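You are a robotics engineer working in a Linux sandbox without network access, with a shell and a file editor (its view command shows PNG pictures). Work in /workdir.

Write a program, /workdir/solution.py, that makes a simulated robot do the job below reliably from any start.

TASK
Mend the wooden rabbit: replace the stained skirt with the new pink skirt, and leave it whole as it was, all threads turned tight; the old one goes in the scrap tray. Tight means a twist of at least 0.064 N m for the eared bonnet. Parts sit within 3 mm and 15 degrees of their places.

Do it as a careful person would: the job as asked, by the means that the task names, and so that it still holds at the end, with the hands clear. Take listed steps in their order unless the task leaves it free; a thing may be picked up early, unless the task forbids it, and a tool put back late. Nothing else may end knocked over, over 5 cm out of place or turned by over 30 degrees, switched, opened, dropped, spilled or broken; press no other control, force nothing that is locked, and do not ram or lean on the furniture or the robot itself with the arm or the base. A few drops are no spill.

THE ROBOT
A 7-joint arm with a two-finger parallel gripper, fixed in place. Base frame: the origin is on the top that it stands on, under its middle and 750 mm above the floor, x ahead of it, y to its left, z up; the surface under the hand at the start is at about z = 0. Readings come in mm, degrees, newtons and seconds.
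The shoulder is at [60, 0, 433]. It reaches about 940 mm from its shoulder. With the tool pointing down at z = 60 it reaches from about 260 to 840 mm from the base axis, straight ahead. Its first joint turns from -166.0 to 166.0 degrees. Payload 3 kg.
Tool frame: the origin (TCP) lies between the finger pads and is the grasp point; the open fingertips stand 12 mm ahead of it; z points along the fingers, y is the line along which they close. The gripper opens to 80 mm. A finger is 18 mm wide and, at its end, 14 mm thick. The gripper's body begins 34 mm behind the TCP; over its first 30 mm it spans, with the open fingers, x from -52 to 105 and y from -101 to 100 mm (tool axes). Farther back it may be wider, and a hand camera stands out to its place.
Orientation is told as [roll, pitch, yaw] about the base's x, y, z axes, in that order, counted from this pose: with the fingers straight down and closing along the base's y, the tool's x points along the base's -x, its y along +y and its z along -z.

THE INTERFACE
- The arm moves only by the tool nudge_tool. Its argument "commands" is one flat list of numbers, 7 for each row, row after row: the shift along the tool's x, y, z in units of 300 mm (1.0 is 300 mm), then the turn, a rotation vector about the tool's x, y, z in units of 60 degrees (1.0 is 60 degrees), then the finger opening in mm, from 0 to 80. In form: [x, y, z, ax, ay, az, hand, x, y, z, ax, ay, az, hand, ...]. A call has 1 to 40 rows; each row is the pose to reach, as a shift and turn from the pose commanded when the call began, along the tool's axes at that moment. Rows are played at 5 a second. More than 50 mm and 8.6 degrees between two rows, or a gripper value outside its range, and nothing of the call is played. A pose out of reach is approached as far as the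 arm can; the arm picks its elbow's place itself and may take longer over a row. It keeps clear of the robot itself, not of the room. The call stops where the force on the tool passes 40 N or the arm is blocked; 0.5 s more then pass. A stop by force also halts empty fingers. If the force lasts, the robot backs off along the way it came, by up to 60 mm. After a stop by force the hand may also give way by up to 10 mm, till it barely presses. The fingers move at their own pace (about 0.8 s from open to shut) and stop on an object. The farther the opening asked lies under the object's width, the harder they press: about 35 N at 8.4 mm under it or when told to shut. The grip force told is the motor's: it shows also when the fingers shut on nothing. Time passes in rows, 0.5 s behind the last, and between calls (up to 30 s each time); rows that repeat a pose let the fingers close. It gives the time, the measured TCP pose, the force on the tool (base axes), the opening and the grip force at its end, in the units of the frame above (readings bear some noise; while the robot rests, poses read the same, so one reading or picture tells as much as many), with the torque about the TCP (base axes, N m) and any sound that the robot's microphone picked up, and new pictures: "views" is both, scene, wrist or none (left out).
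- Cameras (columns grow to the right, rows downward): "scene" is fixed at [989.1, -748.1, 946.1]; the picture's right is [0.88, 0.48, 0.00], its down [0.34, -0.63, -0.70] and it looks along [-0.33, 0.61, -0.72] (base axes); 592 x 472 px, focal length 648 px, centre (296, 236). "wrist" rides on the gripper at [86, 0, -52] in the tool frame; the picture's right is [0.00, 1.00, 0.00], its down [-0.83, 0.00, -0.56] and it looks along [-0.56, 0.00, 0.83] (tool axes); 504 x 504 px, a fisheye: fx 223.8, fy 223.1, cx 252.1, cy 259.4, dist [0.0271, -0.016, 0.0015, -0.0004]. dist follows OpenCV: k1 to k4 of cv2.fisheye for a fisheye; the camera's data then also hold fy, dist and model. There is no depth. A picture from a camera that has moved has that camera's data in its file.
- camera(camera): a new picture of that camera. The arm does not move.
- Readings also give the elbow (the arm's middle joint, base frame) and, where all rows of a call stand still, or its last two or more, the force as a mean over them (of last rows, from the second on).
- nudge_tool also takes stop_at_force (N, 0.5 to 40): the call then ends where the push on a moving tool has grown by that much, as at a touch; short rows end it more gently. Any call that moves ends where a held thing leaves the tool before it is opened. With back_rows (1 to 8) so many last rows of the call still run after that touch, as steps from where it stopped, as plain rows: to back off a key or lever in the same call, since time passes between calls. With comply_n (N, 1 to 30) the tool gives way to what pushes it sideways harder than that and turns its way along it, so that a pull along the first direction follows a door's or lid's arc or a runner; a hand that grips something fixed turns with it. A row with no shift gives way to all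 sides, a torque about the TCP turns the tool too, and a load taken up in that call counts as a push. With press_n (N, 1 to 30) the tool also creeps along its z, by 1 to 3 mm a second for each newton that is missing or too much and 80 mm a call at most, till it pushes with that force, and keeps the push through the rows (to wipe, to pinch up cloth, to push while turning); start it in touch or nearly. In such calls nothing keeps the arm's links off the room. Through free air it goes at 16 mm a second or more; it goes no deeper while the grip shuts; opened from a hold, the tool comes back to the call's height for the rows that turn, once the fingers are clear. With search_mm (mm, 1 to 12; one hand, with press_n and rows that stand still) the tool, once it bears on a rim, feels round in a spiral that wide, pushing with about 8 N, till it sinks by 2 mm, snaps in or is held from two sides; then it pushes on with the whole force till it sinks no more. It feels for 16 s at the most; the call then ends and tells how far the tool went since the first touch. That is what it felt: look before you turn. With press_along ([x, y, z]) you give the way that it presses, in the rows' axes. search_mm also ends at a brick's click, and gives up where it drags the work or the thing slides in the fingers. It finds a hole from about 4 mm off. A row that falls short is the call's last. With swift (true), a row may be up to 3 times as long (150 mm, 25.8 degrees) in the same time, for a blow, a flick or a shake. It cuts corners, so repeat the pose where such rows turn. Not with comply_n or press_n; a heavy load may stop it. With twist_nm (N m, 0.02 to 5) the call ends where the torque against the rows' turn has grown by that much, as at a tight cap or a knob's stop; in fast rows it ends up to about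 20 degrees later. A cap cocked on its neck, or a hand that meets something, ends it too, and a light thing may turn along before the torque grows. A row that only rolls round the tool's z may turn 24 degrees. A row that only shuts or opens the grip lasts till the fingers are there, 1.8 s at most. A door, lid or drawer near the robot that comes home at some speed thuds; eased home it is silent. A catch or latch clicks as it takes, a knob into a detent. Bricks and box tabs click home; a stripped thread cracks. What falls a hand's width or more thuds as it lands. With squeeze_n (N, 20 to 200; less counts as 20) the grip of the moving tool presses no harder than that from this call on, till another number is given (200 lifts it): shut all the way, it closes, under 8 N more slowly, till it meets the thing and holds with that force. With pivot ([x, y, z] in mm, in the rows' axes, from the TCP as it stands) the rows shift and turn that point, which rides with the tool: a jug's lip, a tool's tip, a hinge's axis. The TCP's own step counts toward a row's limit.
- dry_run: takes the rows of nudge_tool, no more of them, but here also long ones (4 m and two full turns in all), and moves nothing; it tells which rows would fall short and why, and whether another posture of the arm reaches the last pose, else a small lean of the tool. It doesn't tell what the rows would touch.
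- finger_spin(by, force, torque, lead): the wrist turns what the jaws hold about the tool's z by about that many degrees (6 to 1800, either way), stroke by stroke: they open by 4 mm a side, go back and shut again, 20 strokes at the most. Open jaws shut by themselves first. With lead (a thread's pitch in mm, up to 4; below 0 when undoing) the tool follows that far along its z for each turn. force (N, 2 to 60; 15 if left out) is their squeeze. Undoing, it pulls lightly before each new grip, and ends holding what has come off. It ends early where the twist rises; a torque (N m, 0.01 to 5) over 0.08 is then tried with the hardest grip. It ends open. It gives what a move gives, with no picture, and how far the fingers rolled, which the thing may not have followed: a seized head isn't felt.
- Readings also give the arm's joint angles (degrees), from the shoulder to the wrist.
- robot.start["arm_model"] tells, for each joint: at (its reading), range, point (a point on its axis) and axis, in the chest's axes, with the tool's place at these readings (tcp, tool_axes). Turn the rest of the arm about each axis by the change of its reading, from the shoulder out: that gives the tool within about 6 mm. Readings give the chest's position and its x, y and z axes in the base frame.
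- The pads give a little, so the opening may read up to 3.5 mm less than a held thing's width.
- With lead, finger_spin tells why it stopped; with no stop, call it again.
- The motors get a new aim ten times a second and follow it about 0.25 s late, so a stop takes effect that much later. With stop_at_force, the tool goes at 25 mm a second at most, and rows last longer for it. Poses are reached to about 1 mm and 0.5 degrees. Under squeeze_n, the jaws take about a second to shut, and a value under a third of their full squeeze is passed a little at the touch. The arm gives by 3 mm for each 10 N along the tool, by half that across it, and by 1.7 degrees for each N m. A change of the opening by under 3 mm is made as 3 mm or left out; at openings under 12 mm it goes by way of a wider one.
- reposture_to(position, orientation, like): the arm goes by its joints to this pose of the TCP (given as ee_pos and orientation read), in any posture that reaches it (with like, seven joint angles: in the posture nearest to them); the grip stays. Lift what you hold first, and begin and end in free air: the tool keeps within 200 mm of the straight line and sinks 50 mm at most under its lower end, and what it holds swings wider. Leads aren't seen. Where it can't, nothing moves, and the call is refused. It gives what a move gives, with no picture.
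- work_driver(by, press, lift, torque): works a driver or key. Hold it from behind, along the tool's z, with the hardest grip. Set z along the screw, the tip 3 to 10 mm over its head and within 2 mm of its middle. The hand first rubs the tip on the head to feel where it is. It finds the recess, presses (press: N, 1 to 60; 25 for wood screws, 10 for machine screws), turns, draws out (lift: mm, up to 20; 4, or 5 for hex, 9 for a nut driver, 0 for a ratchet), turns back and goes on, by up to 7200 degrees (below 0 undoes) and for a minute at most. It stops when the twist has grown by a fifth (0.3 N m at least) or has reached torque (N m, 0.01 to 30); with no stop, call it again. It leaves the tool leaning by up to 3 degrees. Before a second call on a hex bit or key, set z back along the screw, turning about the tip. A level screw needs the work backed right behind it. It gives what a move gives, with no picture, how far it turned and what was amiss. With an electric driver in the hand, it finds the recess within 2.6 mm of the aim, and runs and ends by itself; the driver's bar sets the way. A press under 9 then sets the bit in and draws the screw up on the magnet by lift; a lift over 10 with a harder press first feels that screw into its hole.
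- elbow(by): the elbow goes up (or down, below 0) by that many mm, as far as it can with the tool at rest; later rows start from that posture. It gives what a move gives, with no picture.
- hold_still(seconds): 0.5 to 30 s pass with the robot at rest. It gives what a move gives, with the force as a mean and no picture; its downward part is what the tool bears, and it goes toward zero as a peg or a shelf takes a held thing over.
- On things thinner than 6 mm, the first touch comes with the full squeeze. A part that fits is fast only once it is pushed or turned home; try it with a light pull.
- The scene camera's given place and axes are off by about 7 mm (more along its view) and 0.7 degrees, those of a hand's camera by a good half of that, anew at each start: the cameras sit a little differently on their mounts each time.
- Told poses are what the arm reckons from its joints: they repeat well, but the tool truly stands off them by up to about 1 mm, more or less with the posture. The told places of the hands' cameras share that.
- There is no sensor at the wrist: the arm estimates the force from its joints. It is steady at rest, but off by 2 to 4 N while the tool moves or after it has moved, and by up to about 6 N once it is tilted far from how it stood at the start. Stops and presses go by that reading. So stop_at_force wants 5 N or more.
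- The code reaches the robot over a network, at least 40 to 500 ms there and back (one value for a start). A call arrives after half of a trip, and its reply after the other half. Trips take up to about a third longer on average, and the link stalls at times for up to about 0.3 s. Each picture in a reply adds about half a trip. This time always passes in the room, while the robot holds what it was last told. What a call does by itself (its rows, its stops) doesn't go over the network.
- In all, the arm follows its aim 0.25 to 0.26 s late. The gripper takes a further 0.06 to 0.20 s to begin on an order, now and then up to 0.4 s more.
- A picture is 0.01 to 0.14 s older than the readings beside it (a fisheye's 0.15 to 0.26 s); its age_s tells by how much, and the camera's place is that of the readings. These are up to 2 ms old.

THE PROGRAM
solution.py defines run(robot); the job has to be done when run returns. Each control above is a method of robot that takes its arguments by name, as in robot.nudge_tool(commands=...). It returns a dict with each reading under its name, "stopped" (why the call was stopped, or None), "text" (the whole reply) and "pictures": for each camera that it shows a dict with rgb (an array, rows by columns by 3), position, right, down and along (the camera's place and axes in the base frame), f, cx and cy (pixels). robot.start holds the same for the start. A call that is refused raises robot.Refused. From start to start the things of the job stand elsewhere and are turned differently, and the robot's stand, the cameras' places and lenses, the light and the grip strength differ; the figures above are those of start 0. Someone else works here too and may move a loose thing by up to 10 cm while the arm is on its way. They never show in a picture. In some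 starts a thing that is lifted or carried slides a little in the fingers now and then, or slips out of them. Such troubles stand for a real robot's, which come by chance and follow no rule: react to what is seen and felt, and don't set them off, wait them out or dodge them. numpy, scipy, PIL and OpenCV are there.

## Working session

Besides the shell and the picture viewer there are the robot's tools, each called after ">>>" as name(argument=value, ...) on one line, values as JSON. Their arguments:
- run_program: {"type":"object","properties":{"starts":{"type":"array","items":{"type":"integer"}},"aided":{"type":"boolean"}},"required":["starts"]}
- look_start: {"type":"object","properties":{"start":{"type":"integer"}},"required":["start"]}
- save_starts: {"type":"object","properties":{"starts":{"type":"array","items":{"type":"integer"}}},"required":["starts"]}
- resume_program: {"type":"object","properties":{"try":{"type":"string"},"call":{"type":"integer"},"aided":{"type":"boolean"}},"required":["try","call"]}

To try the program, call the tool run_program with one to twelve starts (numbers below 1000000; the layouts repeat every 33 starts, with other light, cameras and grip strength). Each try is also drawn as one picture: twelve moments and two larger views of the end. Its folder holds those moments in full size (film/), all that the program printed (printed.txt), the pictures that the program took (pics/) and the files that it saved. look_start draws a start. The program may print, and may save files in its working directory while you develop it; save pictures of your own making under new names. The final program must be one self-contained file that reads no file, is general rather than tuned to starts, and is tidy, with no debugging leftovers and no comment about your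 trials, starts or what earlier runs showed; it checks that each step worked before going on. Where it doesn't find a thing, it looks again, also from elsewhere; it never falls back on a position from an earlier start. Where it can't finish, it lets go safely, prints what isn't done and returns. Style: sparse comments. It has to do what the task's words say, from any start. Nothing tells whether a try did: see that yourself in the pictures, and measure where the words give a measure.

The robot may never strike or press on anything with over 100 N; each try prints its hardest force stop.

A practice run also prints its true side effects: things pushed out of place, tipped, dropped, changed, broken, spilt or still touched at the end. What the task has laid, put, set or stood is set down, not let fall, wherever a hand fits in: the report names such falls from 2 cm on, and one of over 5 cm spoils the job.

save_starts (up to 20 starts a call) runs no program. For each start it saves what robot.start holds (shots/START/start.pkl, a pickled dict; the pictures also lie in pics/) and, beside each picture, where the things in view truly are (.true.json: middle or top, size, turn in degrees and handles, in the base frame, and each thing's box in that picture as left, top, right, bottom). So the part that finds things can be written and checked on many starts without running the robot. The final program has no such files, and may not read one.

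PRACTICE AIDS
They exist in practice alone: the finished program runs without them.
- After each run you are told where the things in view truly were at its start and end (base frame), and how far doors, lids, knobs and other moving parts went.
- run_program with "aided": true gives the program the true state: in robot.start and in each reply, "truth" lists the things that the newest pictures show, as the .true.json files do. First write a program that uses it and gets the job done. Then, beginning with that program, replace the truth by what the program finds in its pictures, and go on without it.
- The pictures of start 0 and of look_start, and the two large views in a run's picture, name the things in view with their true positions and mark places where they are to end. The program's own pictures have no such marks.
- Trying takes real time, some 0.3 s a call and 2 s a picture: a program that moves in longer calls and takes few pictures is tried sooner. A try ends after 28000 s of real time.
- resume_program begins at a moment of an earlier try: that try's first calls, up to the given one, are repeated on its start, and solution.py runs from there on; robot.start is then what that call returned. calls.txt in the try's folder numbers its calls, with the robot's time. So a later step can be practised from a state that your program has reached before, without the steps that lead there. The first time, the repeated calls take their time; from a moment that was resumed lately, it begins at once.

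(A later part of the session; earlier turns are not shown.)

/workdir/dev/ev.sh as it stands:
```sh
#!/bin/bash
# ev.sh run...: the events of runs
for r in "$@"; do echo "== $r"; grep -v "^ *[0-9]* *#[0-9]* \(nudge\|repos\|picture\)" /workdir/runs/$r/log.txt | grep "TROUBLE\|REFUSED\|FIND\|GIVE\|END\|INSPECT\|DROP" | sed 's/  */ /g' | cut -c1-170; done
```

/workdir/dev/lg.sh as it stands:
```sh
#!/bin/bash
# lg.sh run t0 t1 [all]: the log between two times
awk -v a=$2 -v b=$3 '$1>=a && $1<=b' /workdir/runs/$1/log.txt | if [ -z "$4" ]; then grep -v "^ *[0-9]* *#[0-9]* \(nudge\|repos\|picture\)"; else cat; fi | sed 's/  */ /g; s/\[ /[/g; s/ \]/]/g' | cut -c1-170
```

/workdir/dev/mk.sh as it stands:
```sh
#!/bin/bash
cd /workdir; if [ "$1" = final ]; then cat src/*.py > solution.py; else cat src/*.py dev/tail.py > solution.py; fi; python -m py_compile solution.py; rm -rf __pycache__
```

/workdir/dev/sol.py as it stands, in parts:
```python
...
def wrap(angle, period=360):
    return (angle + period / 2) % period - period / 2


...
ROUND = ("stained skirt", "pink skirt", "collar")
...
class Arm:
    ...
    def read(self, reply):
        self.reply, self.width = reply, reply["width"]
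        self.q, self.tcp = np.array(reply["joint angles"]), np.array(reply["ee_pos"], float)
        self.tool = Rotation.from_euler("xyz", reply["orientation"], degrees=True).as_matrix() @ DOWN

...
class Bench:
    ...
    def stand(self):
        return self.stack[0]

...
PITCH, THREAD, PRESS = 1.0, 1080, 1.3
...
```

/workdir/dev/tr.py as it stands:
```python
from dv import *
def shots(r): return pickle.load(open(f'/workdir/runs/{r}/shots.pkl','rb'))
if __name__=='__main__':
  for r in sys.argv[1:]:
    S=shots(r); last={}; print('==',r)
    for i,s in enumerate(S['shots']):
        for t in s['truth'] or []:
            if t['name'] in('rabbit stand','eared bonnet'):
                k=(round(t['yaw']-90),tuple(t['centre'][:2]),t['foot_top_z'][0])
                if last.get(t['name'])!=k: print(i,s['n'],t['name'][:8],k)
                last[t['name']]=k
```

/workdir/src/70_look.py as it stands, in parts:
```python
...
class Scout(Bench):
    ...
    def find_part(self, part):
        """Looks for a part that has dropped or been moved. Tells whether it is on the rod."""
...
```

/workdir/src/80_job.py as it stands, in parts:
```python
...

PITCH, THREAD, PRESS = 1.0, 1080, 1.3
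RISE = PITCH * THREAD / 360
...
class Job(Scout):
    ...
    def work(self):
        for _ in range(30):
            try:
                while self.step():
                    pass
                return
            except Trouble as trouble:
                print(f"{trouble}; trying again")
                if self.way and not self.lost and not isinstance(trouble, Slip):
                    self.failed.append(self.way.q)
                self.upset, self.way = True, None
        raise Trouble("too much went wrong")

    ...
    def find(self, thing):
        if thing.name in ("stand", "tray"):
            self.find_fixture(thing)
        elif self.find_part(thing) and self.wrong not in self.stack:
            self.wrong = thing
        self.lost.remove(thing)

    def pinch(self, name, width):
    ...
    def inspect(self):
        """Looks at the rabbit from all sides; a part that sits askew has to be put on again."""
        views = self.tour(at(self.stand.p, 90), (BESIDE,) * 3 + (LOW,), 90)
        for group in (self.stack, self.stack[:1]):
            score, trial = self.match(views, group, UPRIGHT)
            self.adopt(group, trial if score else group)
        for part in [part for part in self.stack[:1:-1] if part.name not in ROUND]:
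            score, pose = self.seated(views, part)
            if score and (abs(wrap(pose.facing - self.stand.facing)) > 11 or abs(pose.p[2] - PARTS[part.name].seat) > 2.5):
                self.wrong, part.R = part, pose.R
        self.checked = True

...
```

```bash
cd /workdir; sed -i 's/| cut -c1-170$/| cut -c1-150 | head -${N:-50}/' dev/lg.sh; sed -i 's/| cut -c1-170; done/| cut -c1-150 | head -${N:-16}; done/' dev/ev.sh; dev/lg.sh 029_start7 504 527 all
```

```text
 504 #221 picture 39
 504 check_grip 1.51 0s pink skirt at [408 -71 194] err [0. 0.7 -0.6] f -72 df 141 tilt 0/1
 504 locate 0.00 0s stand at [408 -72 0] err [-0.2 0.4 0.] f -82 df -0 tilt 0/0
 506 #222 nudge 1 [408.2, -71.3, 216.9] F [-0.6, -2.0, -2.0] Tz 0.07 w 54.3 [18 21 -49 142 57 82 13] 
 506 THREAD held pink skirt cpu 38
 508 #223 nudge 1 [407.4, -72.7, 216.8] F [-0.8, -0.3, -2.0] Tz 0.1 w 54.3 [18 21 -49 142 57 82 13] 
 509 #224 nudge 1 [407.0, -72.5, 197.6] F [-2.2, -0.7, -1.1] Tz 0.05 w 54.3 [16 24 -47 141 59 82 10] 
 512 #225 nudge 10 f5 [407.6, -72.6, 183.6] F [-1.2, -0.6, -0.4] Tz 0.12 w 54.3 [16 28 -46 140 61 82 8] 
 515 #226 nudge 10 f9 [407.9, -72.3, 135.2] F [-1.2, -2.0, 0.5] Tz 0.09 w 54.5 [12 36 -40 137 66 82 3] 
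 517 #227 nudge 9 f9 [407.6, -73.3, 114.8] F [-1.2, 0.1, -0.7] Tz -0.09 w 39.3 [5 43 -36 132 67 89 0] stopped in row 5: the held thing left the tool; 
 517 TROUBLE in put_on Slip('the part slipped in the fingers')
 517 RECOVER held pink skirt cpu 38
 521 #229 nudge 1 [407.2, -72.9, 115.2] F [-1.9, -1.3, -2.0] Tz -0.09 w 65.9 [5 43 -36 132 67 89 0] 
 526 #230 nudge 21 f9 [407.4, -73.2, 217.3] F [-1.6, -0.7, -3.0] Tz -0.04 w 65.9 [12 25 -45 139 58 90 10] 
 526 FIND pink skirt cpu 38
```

```bash
cd /workdir; for r in runs/0{1[5-9],2[0-9]}_*; do [ -f $r/log.txt ] && grep -B400 "left the tool" $r/log.txt | awk -v r=$(basename $r) '/TAKE_OFF|PARK|PUT_ON|FETCH|SCRAP|THREAD|FIND/{s=$0} /left the tool/{print r, s, "|", $1,$2,$3,$4,$5,$6,$7,$8,$9}' ; done | sed 's/  */ /g' | cut -c1-140; grep -c "THREAD.*pink" runs/0{1[5-9],2[0-9]}_*/log.txt | grep -v ":0" | wc -l
```

```text
021_start0 411 FETCH bodice cpu 35 | 433 #225 nudge 3 [475.2, -199.2, 149.0] F [-2.2,
022_start3 494 PUT_ON held collar cpu 33 | 500 #268 repos 0 [646.2, 7.6, 216.7] F [0.3,
022_start3 494 PUT_ON held collar cpu 33 | 500 TROUBLE in put_on Slip('the held thing left the
022_start5 148 TAKE_OFF head cpu 22 | 164 #82 nudge 16 {'stop_at_force': 6} [694.5, -45.9, 182.5]
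022_start6 288 TAKE_OFF bodice cpu 28 | 311 #137 nudge 24 {'stop_at_force': 6} [625.6, -33.0, 165.7]
025_start1 184 PARK held head cpu 24 | 190 #98 repos 0 [620.0, 0.2, 177.3] F [-0.6,
025_start1 780 FIND stand held pink skirt cpu 65 | 782 #499 repos 0 [709.4, -75.0, 231.2] F [-2.6,
025_start1 860 FIND stand held pink skirt cpu 71 | 865 #561 repos 0 [638.7, -50.5, 315.9] F [0.2,
025_start1 1236 PARK held pink skirt cpu 95 | 1239 #817 repos 0 [695.0, -185.8, 216.5] F [-2.6,
026_start7 377 TAKE_OFF bodice cpu 32 | 409 #177 nudge 16 f7 [405.4, -70.3, 189.7] F
029_start7 506 THREAD held pink skirt cpu 38 | 517 #227 nudge 9 f9 [407.6, -73.3, 114.8] F
9grep: runs/01[5-9]_*/log.txt: No such file or directory
```

```bash
cd /workdir; python - <<'E'
def sub(f,a,b):
    s=open(f).read(); assert a in s,(f,a); open(f,'w').write(s.replace(a,b))
f='src/80_job.py'
sub(f,'''        elif self.find_part(thing) and self.wrong not in self.stack:
            self.wrong = thing
        self.lost.remove(thing)
''','''        elif self.find_part(thing) and self.wrong not in self.stack and (thing.name == "stained skirt" or self.askew(thing)):
            self.wrong = thing
        self.lost.remove(thing)

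    def askew(self, part):
        return part.name not in ROUND and abs(wrap(part.facing - self.stand.facing)) > 10
''')
sub(f,"if score and (abs(wrap(pose.facing - self.stand.facing)) > 11 or abs(","if score and (self.askew(pose) or abs(")
sub(f,"for _ in range(30):","for _ in range(TRIES):")
sub(f,"PITCH, THREAD, PRESS = 1.0, 1080, 1.3","PITCH, THREAD, PRESS, TRIES = 1.0, 1080, 1.3, 40")
E
echo "TRIES=8" >> dev/tail.py; dev/mk.sh
```

```text
(no output)
```

>>> run_program(starts=[7], aided=true)

```text
start 7: the program ran to its end; ended at 2280 s after 1074 calls; force stops 0; side effects: none; picture: runs/030_start7/film.png
truly, at the start (base frame, mm): rabbit stand middle [408.0, -72.0, 86.0], turned 8.0 degrees; pink skirt middle [395.0, 54.0, 25.0], turned -40.0 degrees; blue bodice middle [409.0, -76.0, 91.0], turned 8.0 degrees; ruff collar middle [408.0, -72.0, 115.0], turned 8.0 degrees; wooden rabbit head middle [409.0, -76.0, 140.0], turned 8.0 degrees; eared bonnet middle [408.0, -72.0, 194.0], turned 8.0 degrees; stained skirt middle [408.0, -72.0, 47.0], turned 8.0 degrees; scrap tray top [575.0, -10.0, 4.0], turned 0.0 degrees
truly, at the end (base frame, mm): rabbit stand middle [407.0, -70.0, 86.0], turned 6.0 degrees; pink skirt middle [407.0, -71.0, 47.0], turned 16.0 degrees; blue bodice middle [408.0, -75.0, 91.0], turned 5.0 degrees; ruff collar middle [408.0, -71.0, 115.0], turned -5.0 degrees; wooden rabbit head middle [408.0, -74.0, 140.0], turned 5.0 degrees; eared bonnet middle [407.0, -70.0, 194.0], turned 6.0 degrees; stained skirt middle [566.0, -26.0, 29.0], turned -30.0 degrees; scrap tray top [575.0, -10.0, 4.0], turned 0.0 degrees; scrap tray middle [575.0, -10.0, 11.0], turned 0.0 degrees
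truly, parts that move: doll ear turns from -60 (shut) to 60 (open) degrees: 0.1 at the start, 0.1 to 0.1 on the way, 0.1 at the end; doll ear turns from -60 (shut) to 60 (open) degrees: 0.1 at the start, 0.1 to 0.1 on the way, 0.1 at the end; far doll arm turns from -40 (shut) to 170 (open) degrees: 0 at the start, 0 to 0 on the way, 0 at the end; doll ear turns from -60 (shut) to 60 (open) degrees: 0.1 at the start, 0.1 to 0.1 on the way, 0.1 at the end
the bonnet is not tight yet; trying again
the bonnet is not tight yet; trying again
the bonnet is not tight yet; trying again
the bonnet is not tight yet; trying again
the bonnet is not tight yet; trying again
the bonnet is not tight yet; trying again
```

```bash
cd /workdir; grep -n "TIGHTEN\|INSPECT\|TAKE_OFF\|PUT_ON\|TROUBLE" runs/030_start7/log.txt | cut -d: -f2- | sed 's/  */ /g' | cut -c1-40 | tr '\n' ';'; echo; (cd dev; python tr.py 030_start7 | tr '\n' ';'); t=$(grep -m1 "PUT_ON held bonnet" runs/030_start7/log.txt | awk '{print $1}'); echo; N=60 dev/lg.sh 030_start7 $t $((t+420)) | grep -v "went\|locate"
```

```text
 46 TAKE_OFF bonnet cpu 25; 210 TAKE_OFF head cpu 30; 271 TAKE_OFF collar cpu 34; 330 TAKE_OFF bodice cpu 38; 397 TAKE_OFF stained skirt cpu 45; 496 PUT_ON held pink skirt cpu 49; 576 PUT_ON held bodice cpu 51; 655 PUT_ON held collar cpu 61; 726 PUT_ON held head cpu 63; 793 PUT_ON held bonnet cpu 66; 899 TIGHTEN cpu 67; 928 INSPECT cpu 68; 952 TAKE_OFF bonnet cpu 74; 1065 PUT_ON held bonnet cpu 75; 1132 PUT_ON held bonnet cpu 78; 1241 TIGHTEN cpu 80; 1270 TROUBLE in tighten Trouble('the bo; 1275 TIGHTEN cpu 81; 1303 TROUBLE in tighten Trouble('the bo; 1308 TIGHTEN cpu 82; 1335 TROUBLE in tighten Trouble('the bo; 1340 TIGHTEN cpu 83; 1372 TROUBLE in tighten Trouble('the bo; 1376 TIGHTEN cpu 85; 1406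 TROUBLE in tighten Trouble('the bo; 1411 TIGHTEN cpu 86; 1442 TROUBLE in tighten Trouble('the bo; 1447 TIGHTEN cpu 87; 1474 INSPECT cpu 89; 1497 TAKE_OFF bonnet cpu 94; 1648 TAKE_OFF head cpu 98; 1710 TAKE_OFF collar cpu 101; 1773 TAKE_OFF bodice cpu 104; 1806 PUT_ON held bodice cpu 105; 1882 PUT_ON held collar cpu 114; 1954 PUT_ON held head cpu 117; 2106 PUT_ON held bonnet cpu 122; 2221 TIGHTEN cpu 124; 2254 INSPECT cpu 125;
== 030_start7;0 1 rabbit s (-82, (408.0, -72.0), 0.0);0 1 eared bo (-82, (408.0, -72.0), 161.0);10 67 rabbit s (-78, (408.0, -71.0), 0.0);10 67 eared bo (-42, (408.0, -72.0), 178.0);11 71 eared bo (-82, (467.0, -64.0), 177.0);12 75 eared bo (60, (680.0, -41.0), 111.0);13 83 eared bo (60, (680.0, -41.0), 0.0);61 361 eared bo (60, (680.0, -40.0), 111.0);62 365 eared bo (-79, (466.0, -58.0), 177.0);63 369 eared bo (-79, (409.0, -71.0), 177.0);64 400 rabbit s (-78, (408.0, -72.0), 0.0);64 400 eared bo (80, (408.0, -72.0), 161.0);67 418 rabbit s (-78, (408.0, -71.0), 0.0);67 418 eared bo (71, (408.0, -71.0), 161.0);74 473 rabbit s (-78, (407.0, -71.0), 0.0);74 473 eared bo (-249, (407.0, -70.0), 178.0);75 477 eared bo (71, (464.0, -90.0), 178.0);77 487 eared bo (-165, (305.0, 5.0), 112.0);78 495 eared bo (-165, (305.0, 3.0), 0.0);81 511 eared bo (-165, (305.0, 3.0), 111.0);82 520 eared bo (-79, (465.0, -59.0), 177.0);83 524 eared bo (-78, (408.0, -71.0), 178.0);84 555 rabbit s (-78, (408.0, -71.0), 0.0);84 555 eared bo (83, (408.0, -71.0), 161.0);87 573 eared bo (74, (408.0, -71.0), 161.0);90 593 eared bo (65, (408.0, -71.0), 161.0);93 613 eared bo (56, (408.0, -71.0), 161.0);96 634 eared bo (45, (408.0, -71.0), 161.0);99 654 eared bo (36, (408.0, -71.0), 161.0);102 675 eared bo (27, (408.0, -71.0), 161.0);105 695 eared bo (18, (408.0, -71.0), 161.0);112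 752 rabbit s (-75, (407.0, -69.0), 0.0);112 752 eared bo (58, (407.0, -70.0), 177.0);113 756 eared bo (18, (426.0, -127.0), 177.0);114 760 eared bo (-150, (439.0, 49.0), 110.0);115 768 eared bo (-150, (440.0, 49.0), 0.0);146 966 eared bo (-150, (441.0, 50.0), 111.0);147 972 eared bo (-255, (304.0, 65.0), 111.0);148 980 eared bo (-255, (305.0, 65.0), 0.0);151 996 eared bo (-255, (305.0, 66.0), 111.0);152 1003 eared bo (-77, (467.0, -53.0), 178.0);153 1007 eared bo (-76, (408.0, -69.0), 179.0);154 1042 rabbit s (-78, (407.0, -70.0), 0.0);154 1042 eared bo (-35, (407.0, -70.0), 161.0);157 1060 rabbit s (-84, (407.0, -70.0), 0.0);157 1060 eared bo (-84, (407.0, -70.0), 161.0);
 793 PUT_ON held bonnet cpu 66
 795 check_grip 1.52 0s bonnet at [681 -39 111] err [0.6 0.4 -0.4] f 60 df 1 tilt 0/0
 803 check_grip 1.56 0s bonnet at [466 -58 178] err [0.1 -0.2 0.6] f -79 df 0 tilt 1/1
 810 check_grip 1.56 0s bonnet at [409 -71 177] err [-0.2 -0.4 0.2] f -79 df -0 tilt 0/0
 813 THREAD held bonnet cpu 67
 899 match1 1.66 mv [0.3 -0.2 0.] stand at [408 -71 0] err [0.4 1. 0.] f -78 df 2 tilt 0/0
 899 match1 1.68 mv [-0.2 0.1 0.] stand at [408 -71 0] err [0.2 1. 0.] f -78 df 19 tilt 0/0
 899 match1 0.99 mv [-0.4 -0.2 -0.6] bonnet at [408 -71 161] err [-0. 0.8 -0.5] f 80 df -120 tilt 0/0
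 899 match1 1.13 mv [-0.1 -0.1 0.4] bonnet at [408 -71 161] err [-0.1 0.6 -0.1] f 80 df -170 tilt 0/0
 899 TIGHTEN cpu 67
 928 match1 1.64 mv [-0.7 -0.4 0.] stand at [408 -71 0] err [-0.4 -0.1 0.] f -78 df -13 tilt 0/0
 928 match1 1.64 mv [0.2 0. 0.] stand at [408 -71 0] err [-0.2 -0. 0.] f -78 df 34 tilt 0/0
 928 match1 1.22 mv [-0.2 -0.1 0.6] bonnet at [407 -71 161] err [-0.6 -0.2 0.4] f 71 df 180 tilt 0/0
 928 match1 1.23 mv [-0. -0.1 0.1] bonnet at [407 -71 162] err [-0.7 -0.3 0.5] f 71 df 179 tilt 0/0
 928 INSPECT cpu 68
 952 match4 1.35 mv [0.4 0.7 -0.] stand at [408 -70 0] err [0. 0.6 0.] f -78 df -1 tilt 0/0
 952 match4 1.45 mv [-0.1 -0.1 0.] stand at [408 -70 0] err [-0.1 0.5 0.] f -78 df 0 tilt 0/0
 952 seated 1.49 1s bonnet at [408 -71 161] err [-0.2 0.5 0.2] f 71 df 1 tilt 0/0
 952 seated 1.32 1s head at [408 -71 119] err [0.5 1.7 -0.6] f -78 df 0 tilt 0/0
 952 seated 1.41 1s bodice at [408 -71 71] err [0.8 0.3 -0.7] f -78 df -1 tilt 0/0
 952 TAKE_OFF bonnet cpu 74
 1061 match1 0.00 mv [-0.3 -0.1 0.] stand at [407 -71 13] err [0. 0. 12.9] f -78 df -1 tilt 0/0
 1061 match1 1.44 mv [0.2 0.1 0.] stand at [408 -71 0] err [0.5 0.2 0.] f -78 df -1 tilt 0/0
 1065 PUT_ON held bonnet cpu 75
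 1067 check_grip 1.38 0s bonnet at [464 -90 178] err [-0.1 -0.1 0.2] f 71 df 0 tilt 1/0
 1067 PARK held bonnet cpu 76
 1069 check_grip 1.46 0s bonnet at [464 -90 178] err [-0.3 -0. 0.3] f 71 df 1 tilt 0/0
 1076 #481 REFUSED reposture_to it found no way there; nothing moved [-48. -15. 64. 157. 126. 17. 26.] [-16. 17. 24. 153. 154. -13. 108.]
 1079 #483 REFUSED reposture_to it found no way there; nothing moved [-35. 1. 47. 155. 140. 2. 66.] [-16. 17. 24. 153. 154. -13. 108.]
 1085 check_grip 1.59 0s bonnet at [305 6 112] err [0.1 0. -0.3] f -165 df 0 tilt 1/0
 1103 FETCH bonnet cpu 77
 1132 PUT_ON held bonnet cpu 78
 1134 check_grip 1.52 0s bonnet at [304 4 110] err [-0.9 0.8 -0.6] f -165 df 0 tilt 0/0
 1136 #513 REFUSED reposture_to it found no way there; nothing moved [-40. 20. 55. 158. 113. -10. -27.] [-100. -30. 100. 150. 54. 38. -57.]
 1136 #514 REFUSED reposture_to it found no way there; nothing moved [-40. 20. 55. 158. 113. -10. -27.] [-70. -5. 77. 154. 84. 14. -42.]
 1146 check_grip 1.56 0s bonnet at [463 -59 179] err [0.3 0. 2.4] f -79 df -0 tilt 3/4
 1153 check_grip 1.57 0s bonnet at [409 -71 178] err [0.7 -0.2 -0.4] f -78 df 0 tilt 0/0
 1156 THREAD held bonnet cpu 79
```

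```bash
cd /workdir && ls && wc -l src/*.py dev/*.py dev/*.sh && cat src/00_head.py src/20_arm.py
```

```text
dev
pics
runs
shots
solution.py
src
src_v1
start0
view
    55 src/00_head.py
   102 src/10_kin.py
   120 src/12_shapes.py
    83 src/15_view.py
   204 src/17_fit.py
   131 src/20_arm.py
    95 src/30_room.py
   109 src/40_plan.py
   123 src/50_ways.py
   140 src/60_bench.py
   218 src/70_look.py
   340 src/80_job.py
     9 dev/a1.py
    17 dev/a2.py
    12 dev/a3.py
    18 dev/a4.py
    90 dev/base0.py
    41 dev/c1.py
    18 dev/c10.py
    21 dev/c11.py
    12 dev/c12.py
    13 dev/c13.py
    21 dev/c14.py
    11 dev/c2.py
     7 dev/c3.py
    48 dev/c4.py
     8 dev/c5.py
     6 dev/c6.py
    20 dev/c7.py
     8 dev/c8.py
    17 dev/c9.py
    46 dev/collect.py
    43 dev/collect2.py
    35 dev/collect3.py
    41 dev/collect4.py
    26 dev/dv.py
    21 dev/e1.py
    21 dev/e10.py
    37 dev/e11.py
    23 dev/e12.py
    16 dev/e2.py
    17 dev/e3.py
    20 dev/e4.py
    24 dev/e5.py
    33 dev/e6.py
    19 dev/e7.py
    17 dev/e8.py
    19 dev/e9.py
    12 dev/lib.py
     7 dev/m1.py
     8 dev/m2.py
    35 dev/p1.py
    13 dev/p2.py
    18 dev/p3.py
    12 dev/p4.py
     6 dev/p5.py
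    25 dev/p6.py
    15 dev/p7.py
    16 dev/p8.py
   110 dev/shape.py
  1720 dev/sol.py
    11 dev/summ.py
    80 dev/tail.py
    11 dev/tr.py
    37 dev/vz.py
    18 dev/x1.py
     3 dev/around.sh
     3 dev/ev.sh
     3 dev/lg.sh
     2 dev/mk.sh
  4740 total
"""Mend the wooden rabbit: take it apart, swap the stained skirt for the pink one, rebuild it."""
import copy
from dataclasses import dataclass, replace
from itertools import product

import cv2
import numpy as np
from scipy import ndimage
from scipy.spatial.transform import Rotation

UP = np.array([0.0, 0.0, 1.0])
DOWN = np.diag([-1.0, 1.0, -1.0])
CAMERA = np.array([86.0, 0, -52])
CAMERA_AXES = np.array([[0, 1, 0], [-0.828, 0, -0.561], [-0.561, 0, 0.828]])


class Trouble(Exception):
    """A step that did not work out."""


def unit(v):
    return v / np.maximum(np.linalg.norm(v, axis=-1, keepdims=True), 1e-9)


def wrap(angle, period=360):
    return (angle + period / 2) % period - period / 2


def ray(heading):
    h = np.radians(heading)
    return np.stack([np.cos(h), np.sin(h), 0 * h], -1)


def bearing(v):
    return np.degrees(np.arctan2(v[1], v[0]))


def at(p, z):
    return np.array([p[0], p[1], z], float)


def turn(rotvec):
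    return Rotation.from_rotvec(rotvec, degrees=True).as_matrix()


def rotvec(R):
    return Rotation.from_matrix(R).as_rotvec(degrees=True)


def aim(heading, dip):
    """Tool axes for fingers that point along a heading, dip degrees below level, camera on top."""
    u, d = ray(heading), np.radians(dip)
    z = u * np.cos(d) - UP * np.sin(d)
    x = u * np.sin(d) + UP * np.cos(d)
    return np.stack([x, np.cross(z, x), z], -1)


# ---------------------------------------------------------------- moving the arm

class Slip(Trouble):
    """The held part has left the fingers."""


class Arm:
    """Keeps the commanded pose (p, R) apart from the measured one (tcp, tool).

    An opening under `least` means that the held part is gone."""

    def __init__(self, robot):
        self.robot, self.kin = robot, Kinematics(robot.start)
        self.opening, self.least, self.mount = 80, -1, np.zeros(6)
        self.cast = colour_cast(robot.start["pictures"]["wrist"])
        self.read(robot.start)
        self.sync()

    def read(self, reply):
        self.reply, self.width = reply, reply["width"]
        self.q, self.tcp = np.array(reply["joint angles"]), np.array(reply["ee_pos"], float)
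        self.tool = Rotation.from_euler("xyz", reply["orientation"], degrees=True).as_matrix() @ DOWN

    def sync(self):
        self.p, self.R = self.tcp, self.tool

    def rows(self, poses):
        rows = [[*self.R.T @ (p - self.p) / 300, *rotvec(self.R.T @ R) / 60, self.opening] for p, R in poses]
        return np.ravel(rows).tolist()

    def follow(self, poses, **options):
        """Plays the poses; tells whether a touch ended them."""
        for i in range(0, len(poses), 40):
            chunk = poses[i:i + 40]
            self.read(self.robot.nudge_tool(commands=self.rows(chunk), **options))
            try:
                self.check()
            except Trouble as trouble:
                self.sync()
                if "stop_at_force" in options and self.reply["stopped"] and not isinstance(trouble, Slip):
                    return True
                raise
            self.p, self.R = chunk[-1]
        return False

    def line(self, p, R, step, angle, pivot=np.zeros(3)):
        """Poses up to (p, R) along which the pivot, given in the tool's axes, moves straight."""
        begin, spin = self.p + self.R @ pivot, rotvec(R @ self.R.T)
        shift = p + R @ pivot - begin
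        count = int(np.ceil(max(np.linalg.norm(shift) / step, np.linalg.norm(spin) / angle, 1)))
        turns = [turn(spin * i / count) @ self.R for i in range(1, count + 1)]
        return [(begin + shift * i / count - Q @ pivot, Q) for i, Q in enumerate(turns, 1)]

    def move(self, p, R=None, step=30, **options):
        return self.follow(self.line(p, self.R if R is None else R, step, 7), **options)

    def feel(self, p, R=None, step=5, force=6, **options):
        """A guarded move; tells whether it met something."""
        return self.move(p, R, step, stop_at_force=force, **options)

    def reach(self, p, R=None, force=7, **options):
        """A guarded move that has to get there. The force reading is noisy, so a stop counts only if it repeats."""
        for attempt in range(5):
            before = self.tcp
            if not self.feel(p, R, force=force, **options):
                return
            if attempt and np.linalg.norm(self.tcp - before) < 1.5:
                break
        raise Trouble("something is in the hand's way")

    def lower(self, p, slack=4):
        """Goes down until something bears, which should be no more than `slack` over p."""
        if self.p[2] > p[2] + slack + 2:
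            self.reach(p + (slack + 2) * UP)
        for _ in range(6):
            before = self.tcp[2]
            if not self.feel(p - 20 * UP, step=1.5, force=5):
                raise Trouble("the part found nothing to stand on")
            if self.tcp[2] < p[2] + 2 or before - self.tcp[2] < 0.5:
                break
        if self.tcp[2] > p[2] + slack:
            raise Trouble("the part would not go down")

    def settle(self):
        """Takes out what the arm lags behind its command."""
        p, R = self.p, self.R
        self.move(2 * p - self.tcp, R @ self.tool.T @ R)
        self.p, self.R = p, R

    def roll(self, angle, press=0, pitch=0, rate=8):
        """Turns about the upright, rising as on a thread and held down by `press` meanwhile."""
        angles = np.linspace(0, angle, int(np.ceil(abs(angle) / rate)) + 1)
        poses = [(self.p + pitch * a / 360 * UP, turn(a * UP) @ self.R) for a in angles]
        self.follow([(p - press * UP, R) for p, R in poses] + poses[-1:])

    def fingers(self, opening, squeeze=200):
        self.opening = opening
        self.follow([(self.p, self.R)], squeeze_n=squeeze)

    def reposture(self, q, longest=70):
        """Goes to a posture by the joints, in steps short enough to keep to the straight way between them."""
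        begin, count = self.q, int(np.abs(q - self.q)[:6].max() // longest) + 1
        for i in range(1, count + 1):
            like = begin + (q - begin) * i / count
            p, R = (value[0] for value in self.kin.forward(like[None])[:2])
            orientation = Rotation.from_matrix(R @ DOWN).as_euler("xyz", degrees=True)
            try:
                self.read(self.robot.reposture_to(position=p.tolist(), orientation=orientation.tolist(), like=like.tolist()))
            except self.robot.Refused:
                if longest < 25:
                    raise
                return self.reposture(q, longest / 2)
            self.sync()
            self.check()

    def check(self):
        stopped = self.reply["stopped"]
        if "held thing" in (stopped or "") or self.width < self.least:
            raise Slip("the part slipped in the fingers")
        if stopped or "out of reach" in self.reply["text"]:
            raise Trouble(stopped or "a pose was out of reach")

    def wait(self, seconds=0.5):
        self.read(self.robot.hold_still(seconds=seconds))

    def look(self):
        self.wait()
        self.check()
        return View(self.robot.camera(camera="wrist")["pictures"]["wrist"], self.cast, self.mount, self.width)
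```

```bash
cd /workdir && cat src/80_job.py
```

```text
# ---------------------------------------------------------------- the job

PITCH, THREAD, PRESS, TRIES = 1.0, 1080, 1.3, 40
RISE = PITCH * THREAD / 360
FEELERS = [np.zeros(3), *(1.6 * ray(np.arange(0, 360, 60))), *(3.1 * ray(np.arange(15, 360, 30)))]


class Job(Scout):
    """`wrong` is the lowest part that has to come off the rod, `turns` how many degrees the bonnet is screwed on."""

    def __init__(self, robot):
        super().__init__(robot)
        self.wrong, self.turns = None, THREAD
        self.upset = self.fit_grip = self.scrapped = self.tight = self.checked = False

    def work(self):
        for _ in range(TRIES):
            try:
                while self.step():
                    pass
                return
            except Trouble as trouble:
                print(f"{trouble}; trying again")
                if self.way and not self.lost and not isinstance(trouble, Slip):
                    self.failed.append(self.way.q)
                self.upset, self.way = True, None
        raise Trouble("too much went wrong")

    def step(self):
        """Does what comes next; tells whether there was anything to do."""
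        if self.upset:
            self.recover()
        elif not self.stack:
            self.survey()
            self.wrong = self.stack[1]
        elif self.lost:
            self.find(self.lost[0])
        elif self.held and self.fit_grip and self.held.name == "stained skirt":
            self.scrap()
        elif self.held and self.fit_grip and self.held.name == self.next_part():
            self.put_on()
        elif self.held:
            self.park()
        elif self.wrong in self.stack:
            self.take_off(self.stack[-1])
        elif self.next_part():
            self.fetch(self.named(self.next_part()))
        elif not self.tight:
            self.tighten()
        elif not self.checked:
            self.inspect()
        else:
            return False
        return True

    def next_part(self):
        if self.wrong in self.stack or len(self.stack) > len(ORDER):
            return None
        return ORDER[len(self.stack) - 1] if self.scrapped else "stained skirt"

    def recover(self):
        """Sees whether the part is still in the hand, and takes the hand up into free air."""
        arm = self.arm
        arm.wait(1)
        if self.held and arm.width < arm.least:
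            self.lost.append(self.held)
            self.held = None
        if not self.held:
            arm.least = -1
            arm.fingers(max(arm.opening, 66))
        if arm.p[2] < ABOVE - 3:
            arm.reach(at(arm.p, ABOVE), force=9)
        self.upset = False

    def find(self, thing):
        if thing.name in ("stand", "tray"):
            self.find_fixture(thing)
        elif self.find_part(thing) and self.wrong not in self.stack and (thing.name == "stained skirt" or self.askew(thing)):
            self.wrong = thing
        self.lost.remove(thing)

    def askew(self, part):
        return part.name not in ROUND and abs(wrap(part.facing - self.stand.facing)) > 10

    def pinch(self, name, width):
        self.arm.fingers(0)
        if abs(self.arm.width - width) > 4 if width else self.arm.width < 4:
            raise Trouble(f"the fingers missed the {name}")

    def grasp(self, part, fit_grip=True):
        """Shuts the fingers on the part, which they centre."""
        arm = self.arm
        try:
            self.pinch(part.name, fit_grip and PARTS[part.name].width)
        except Trouble:
            self.lost += [part] * (part in self.loose)
            raise
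        across = arm.tool[:, 1]
        part.shift(at(across, 0) * (across @ (arm.tcp - part.middle)))
        (self.stack if part in self.stack else self.loose).remove(part)
        self.held, self.grip, self.fit_grip = part, Grip.of(part, arm.tcp, arm.tool), fit_grip
        arm.least = 0.5 * arm.width
        self.wrong = None if part is self.wrong else self.wrong

    def put(self, onto, pose):
        """Counts the held part as standing at the pose."""
        self.adopt([self.held], [pose])
        onto.append(self.held)
        self.held, self.arm.least = None, -1

    def descend(self, grip, part, slide=0, thing=None):
        """Goes down to just over the grip on the part, which lies as the thing does that is measured on the way."""
        arm, thing = self.arm, thing or part
        for stage in (0, 1):
            before = thing.copy()
            self.locate([thing])
            if part is not thing:
                part.shift(thing.p - before.p)
            way = table_way(grip, part, slide=slide)
            arm.move(at(way.p[stage], arm.p[2]), way.R[0])
            arm.reach(way.p[1] if stage == 0 else way.p[2] + 3 * UP if part is thing else way.p[2] + 12 * UP)
        return way

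    def lift_away(self, slide=0):
        arm = self.arm
        if slide:
            arm.reach(arm.p + 4 * UP - slide * ahead(arm.R))
        arm.reach(at(arm.p, 80))
        arm.move(at(arm.p, HOVER))

    def fetch(self, part):
        arm, others = self.arm, self.besides(part)
        ways = [] if part.name == "stained skirt" else self.fit_ways(part, others, self.onward_ways(part))
        fit_grip = bool(ways) and ways[0].cost < 22 or part.name == "stained skirt" and part.tilt < 1
        if not (fit_grip and ways):
            ways = self.free_ways(part, others)
        grip, _, slide = self.go(ways).choice
        arm.fingers(PARTS[part.name].opening if fit_grip else 76)
        way = self.descend(grip, part, slide)
        if arm.feel(way.p[2], step=1.5, force=5):
            arm.move(arm.p + 0.7 * UP)
        self.grasp(part, fit_grip)
        self.lift_away(slide)

    def park(self):
        arm, part = self.arm, self.held
        self.check_grip(self.look())
        ways = self.parking_ways(part, self.grip, *self.reserve(part)) if self.fit_grip else self.regrip_ways(part, self.grip)
        planned = self.go(ways or self.parking_ways(part, self.grip))
        seen = self.check_grip(self.look())
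        pose = landing(part, self.grip, np.degrees(np.arctan2(-arm.R[2, 2], arm.R[2, 0])) + np.arange(-6, 7))[1]
        pose.shift(at(planned.choice[1].middle, 0), turn(bearing(ahead(arm.R)) * UP))
        p, R = self.grip.on(pose)
        arm.move(at(p, HOVER), R)
        arm.lower(p, 8 if seen else 45)
        self.put(self.loose, stood_up(pose) if pose.tilt < 70 else pose)
        self.lost += [part] * (pose.tilt > 5)
        arm.fingers(PARTS[part.name].opening if self.fit_grip else 76)
        self.lift_away()
        if not self.lost:
            self.locate([part])

    def scrap(self):
        arm, part, tray = self.arm, self.held, self.named("tray")
        self.check_grip(self.look())
        ways = self.tray_ways(part, self.grip)
        self.fit_grip = bool(ways)
        pose = self.go(ways).choice[1].copy()
        self.descend(self.grip, pose, thing=tray)
        arm.lower(self.grip.on(pose)[0], 8)
        self.put(self.loose, stood_up(pose, TRAY_FLOOR))
        arm.fingers(63)
        self.lift_away()
        self.locate([part], slack=18)
        self.scrapped = True

    def over_rod(self, part, grips=None, spins=(0,)):
        """Takes the hand over the rod, measuring the rabbit on the way. Gives the way down and its choices."""
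        arm = self.arm
        grip, facing, window = self.go(self.rod_ways(part, grips, spins)).choice
        facing -= self.stand.facing
        if not self.held:
            arm.fingers(PARTS[part.name].opening)
        for stage in (0, 1):
            view = self.look()
            if self.held:
                self.fit_grip = self.check_grip(view) and self.held.tilt < 25
                if not self.fit_grip:
                    raise Trouble(f"the {part.name} has slid in the fingers")
                grip = self.grip
            self.locate(self.stack, view)
            way = rod_way(part.name, grip, self.stand, facing + self.stand.facing, window)
            arm.move(way.p[stage], way.R[0])
            if stage == 0:
                arm.reach(way.p[1])
        return way

    def screw(self, way, angle):
        """Turns the gripped bonnet in strokes. Pressing on it keeps the stand from turning along."""
        arm, bonnet, sense, roll = self.arm, self.stack[-1], np.sign(angle), -way.choice[2]
        while angle:
            if 90 - sense * roll < min(abs(angle), 30):
                arm.fingers(PARTS["bonnet"].opening)
                arm.roll(-180 * sense, rate=20)
                roll -= 180 * sense
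                self.pinch("bonnet", PARTS["bonnet"].width)
            stroke = sense * min(abs(angle), 100 - sense * roll)
            arm.roll(stroke, PRESS, PITCH, 8 if abs(angle) > 60 else 3)
            bonnet.shift(PITCH * stroke / 360 * UP, turn(stroke * UP), bonnet.p)
            angle, roll, self.turns = angle - stroke, roll + stroke, max(self.turns - stroke, 0)

    def grip_bonnet(self):
        way = self.over_rod(self.stack[-1])
        self.arm.reach(way.p[2] + PITCH * (THREAD - self.turns) / 360 * UP)
        self.arm.settle()
        self.pinch("bonnet", PARTS["bonnet"].width)
        self.tight = self.checked = False
        return way

    def leave_rod(self, way):
        self.arm.reach(at(self.arm.p, ABOVE))
        self.arm.move(way.p[0], way.R[0])

    def take_off(self, part):
        arm = self.arm
        if part.name != "bonnet":
            way = self.over_rod(part)
            arm.reach(way.p[-1])
            self.grasp(part)
            return self.leave_rod(way)
        way = self.grip_bonnet()
        self.screw(way, self.turns + 40 if self.turns else 180)
        low, wrong = arm.p, self.wrong
        self.grasp(part)
        arm.move(at(low, ABOVE), step=2)
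        lifted, view = [thing.copy().shift((ABOVE - low[2] - 1) * UP) for thing in self.stack], self.look()
        if self.match([view], lifted, NUDGED / 8)[0] > self.match([view], self.stack, NUDGED / 8)[0]:
            arm.move(low - PRESS * UP, step=1)
            self.put(self.stack, Thing(part.name, at(self.stand.p, PARTS[part.name].seat + RISE), part.facing))
            self.wrong = wrong
            raise Trouble("the bonnet is still on its thread")
        self.leave_rod(way)

    def thread(self, p):
        """Feels the held part's hole onto the rod; at p the part would stand on the rod's tip."""
        arm = self.arm
        arm.settle()
        for offset in FEELERS:
            arm.move(p + offset + 4 * UP)
            arm.feel(p + offset - 10 * UP, step=1.5, force=5)
            if arm.tcp[2] < p[2] - 4:
                return offset
            arm.move(at(arm.p, p[2] + 4))
        self.fit_grip = False
        raise Trouble(f"the {self.held.name} would not go onto the rod")

    def put_on(self):
        arm, part = self.arm, self.held
        self.check_grip(self.look())
        spins = ANY_SIDE if part.name in ROUND else (0,)
        if not self.rod_ways(part, [self.grip], spins):
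            self.fit_grip = False
            return
        way = self.over_rod(part, [self.grip], spins)
        facing = way.choice[1]
        offset = self.thread(self.grip.on(Thing(part.name, at(self.stand.p, ROD), facing))[0])
        pose = Thing(part.name, at(self.stand.p, PARTS[part.name].seat), facing)
        if part.name == "bonnet":
            arm.lower(way.p[2] + offset + RISE * UP)
            self.put(self.stack, pose.shift(RISE * UP))
            self.screw(way, 40 - THREAD)
        else:
            for p, R in zip(way.p[2:-1], way.R[2:-1]):
                arm.reach(p + offset, R, force=9, squeeze_n=20 if part.name == "pink skirt" else 200)
            arm.lower(way.p[-1] + offset)
            self.put(self.stack, pose)
        arm.fingers(PARTS[part.name].opening)
        self.leave_rod(way)
        self.measure_top()

    def measure_top(self):
        """Measures the rabbit's top part and the rest of it, each by itself."""
        view, top = self.look(), self.stack[-1:]
        for group, play in ((self.stack[:-1], UPRIGHT), (top, ON_ROD)):
            top[0].p = at(self.stand.p, top[0].p[2])
            score, trial = self.match_facing([view], group, play)
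            self.adopt(group, trial if score else group)

    def tighten(self):
        """Turns the bonnet home. It is tight once it drags the whole rabbit round against the table's friction."""
        way, bonnet = self.grip_bonnet(), self.stack[-1]
        facing, owed = self.stand.facing, THREAD - self.turns
        owed += wrap(bonnet.facing - facing - owed, 180) * (owed > 0)
        self.screw(way, -max(owed, 0) - 11)
        self.arm.fingers(PARTS["bonnet"].opening)
        self.leave_rod(way)
        self.turns = THREAD
        for thing in self.stack[:-1]:
            thing.shift(0, turn(-5 * UP), thing.p)
        self.measure_top()
        self.tight = wrap(facing - self.stand.facing) > 5.5
        if not self.tight:
            raise Trouble("the bonnet is not tight yet")

    def inspect(self):
        """Looks at the rabbit from all sides; a part that sits askew has to be put on again."""
        views = self.tour(at(self.stand.p, 90), (BESIDE,) * 3 + (LOW,), 90)
        for group in (self.stack, self.stack[:1]):
            score, trial = self.match(views, group, UPRIGHT)
            self.adopt(group, trial if score else group)
        for part in [part for part in self.stack[:1:-1] if part.name not in ROUND]:
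            score, pose = self.seated(views, part)
            if score and (self.askew(pose) or abs(pose.p[2] - PARTS[part.name].seat) > 2.5):
                self.wrong, part.R = part, pose.R
        self.checked = True

    def give_up(self):
        """Sets down what the hand holds, if it can, and tells what is left undone."""
        try:
            self.recover()
            if self.held:
                self.fit_grip = False
                self.park()
        except Trouble as trouble:
            print(f"The hand could not be cleared: {trouble}.")
        on = [part.name for part in self.stack[1:]]
        undone = [f"the {name} is not on the rabbit" for name in ORDER if name not in on]
        undone += ["the stained skirt is not in the tray"] * (not self.scrapped) + ["the bonnet is not tight"] * (not self.tight)
        print("Not done: " + ("; ".join(undone) or "the rabbit has not been checked") + ".")


def run(robot):
    job = Job(robot)
    try:
        job.work()
    except Trouble as trouble:
        print(f"Giving up: {trouble}.")
        job.give_up()
```

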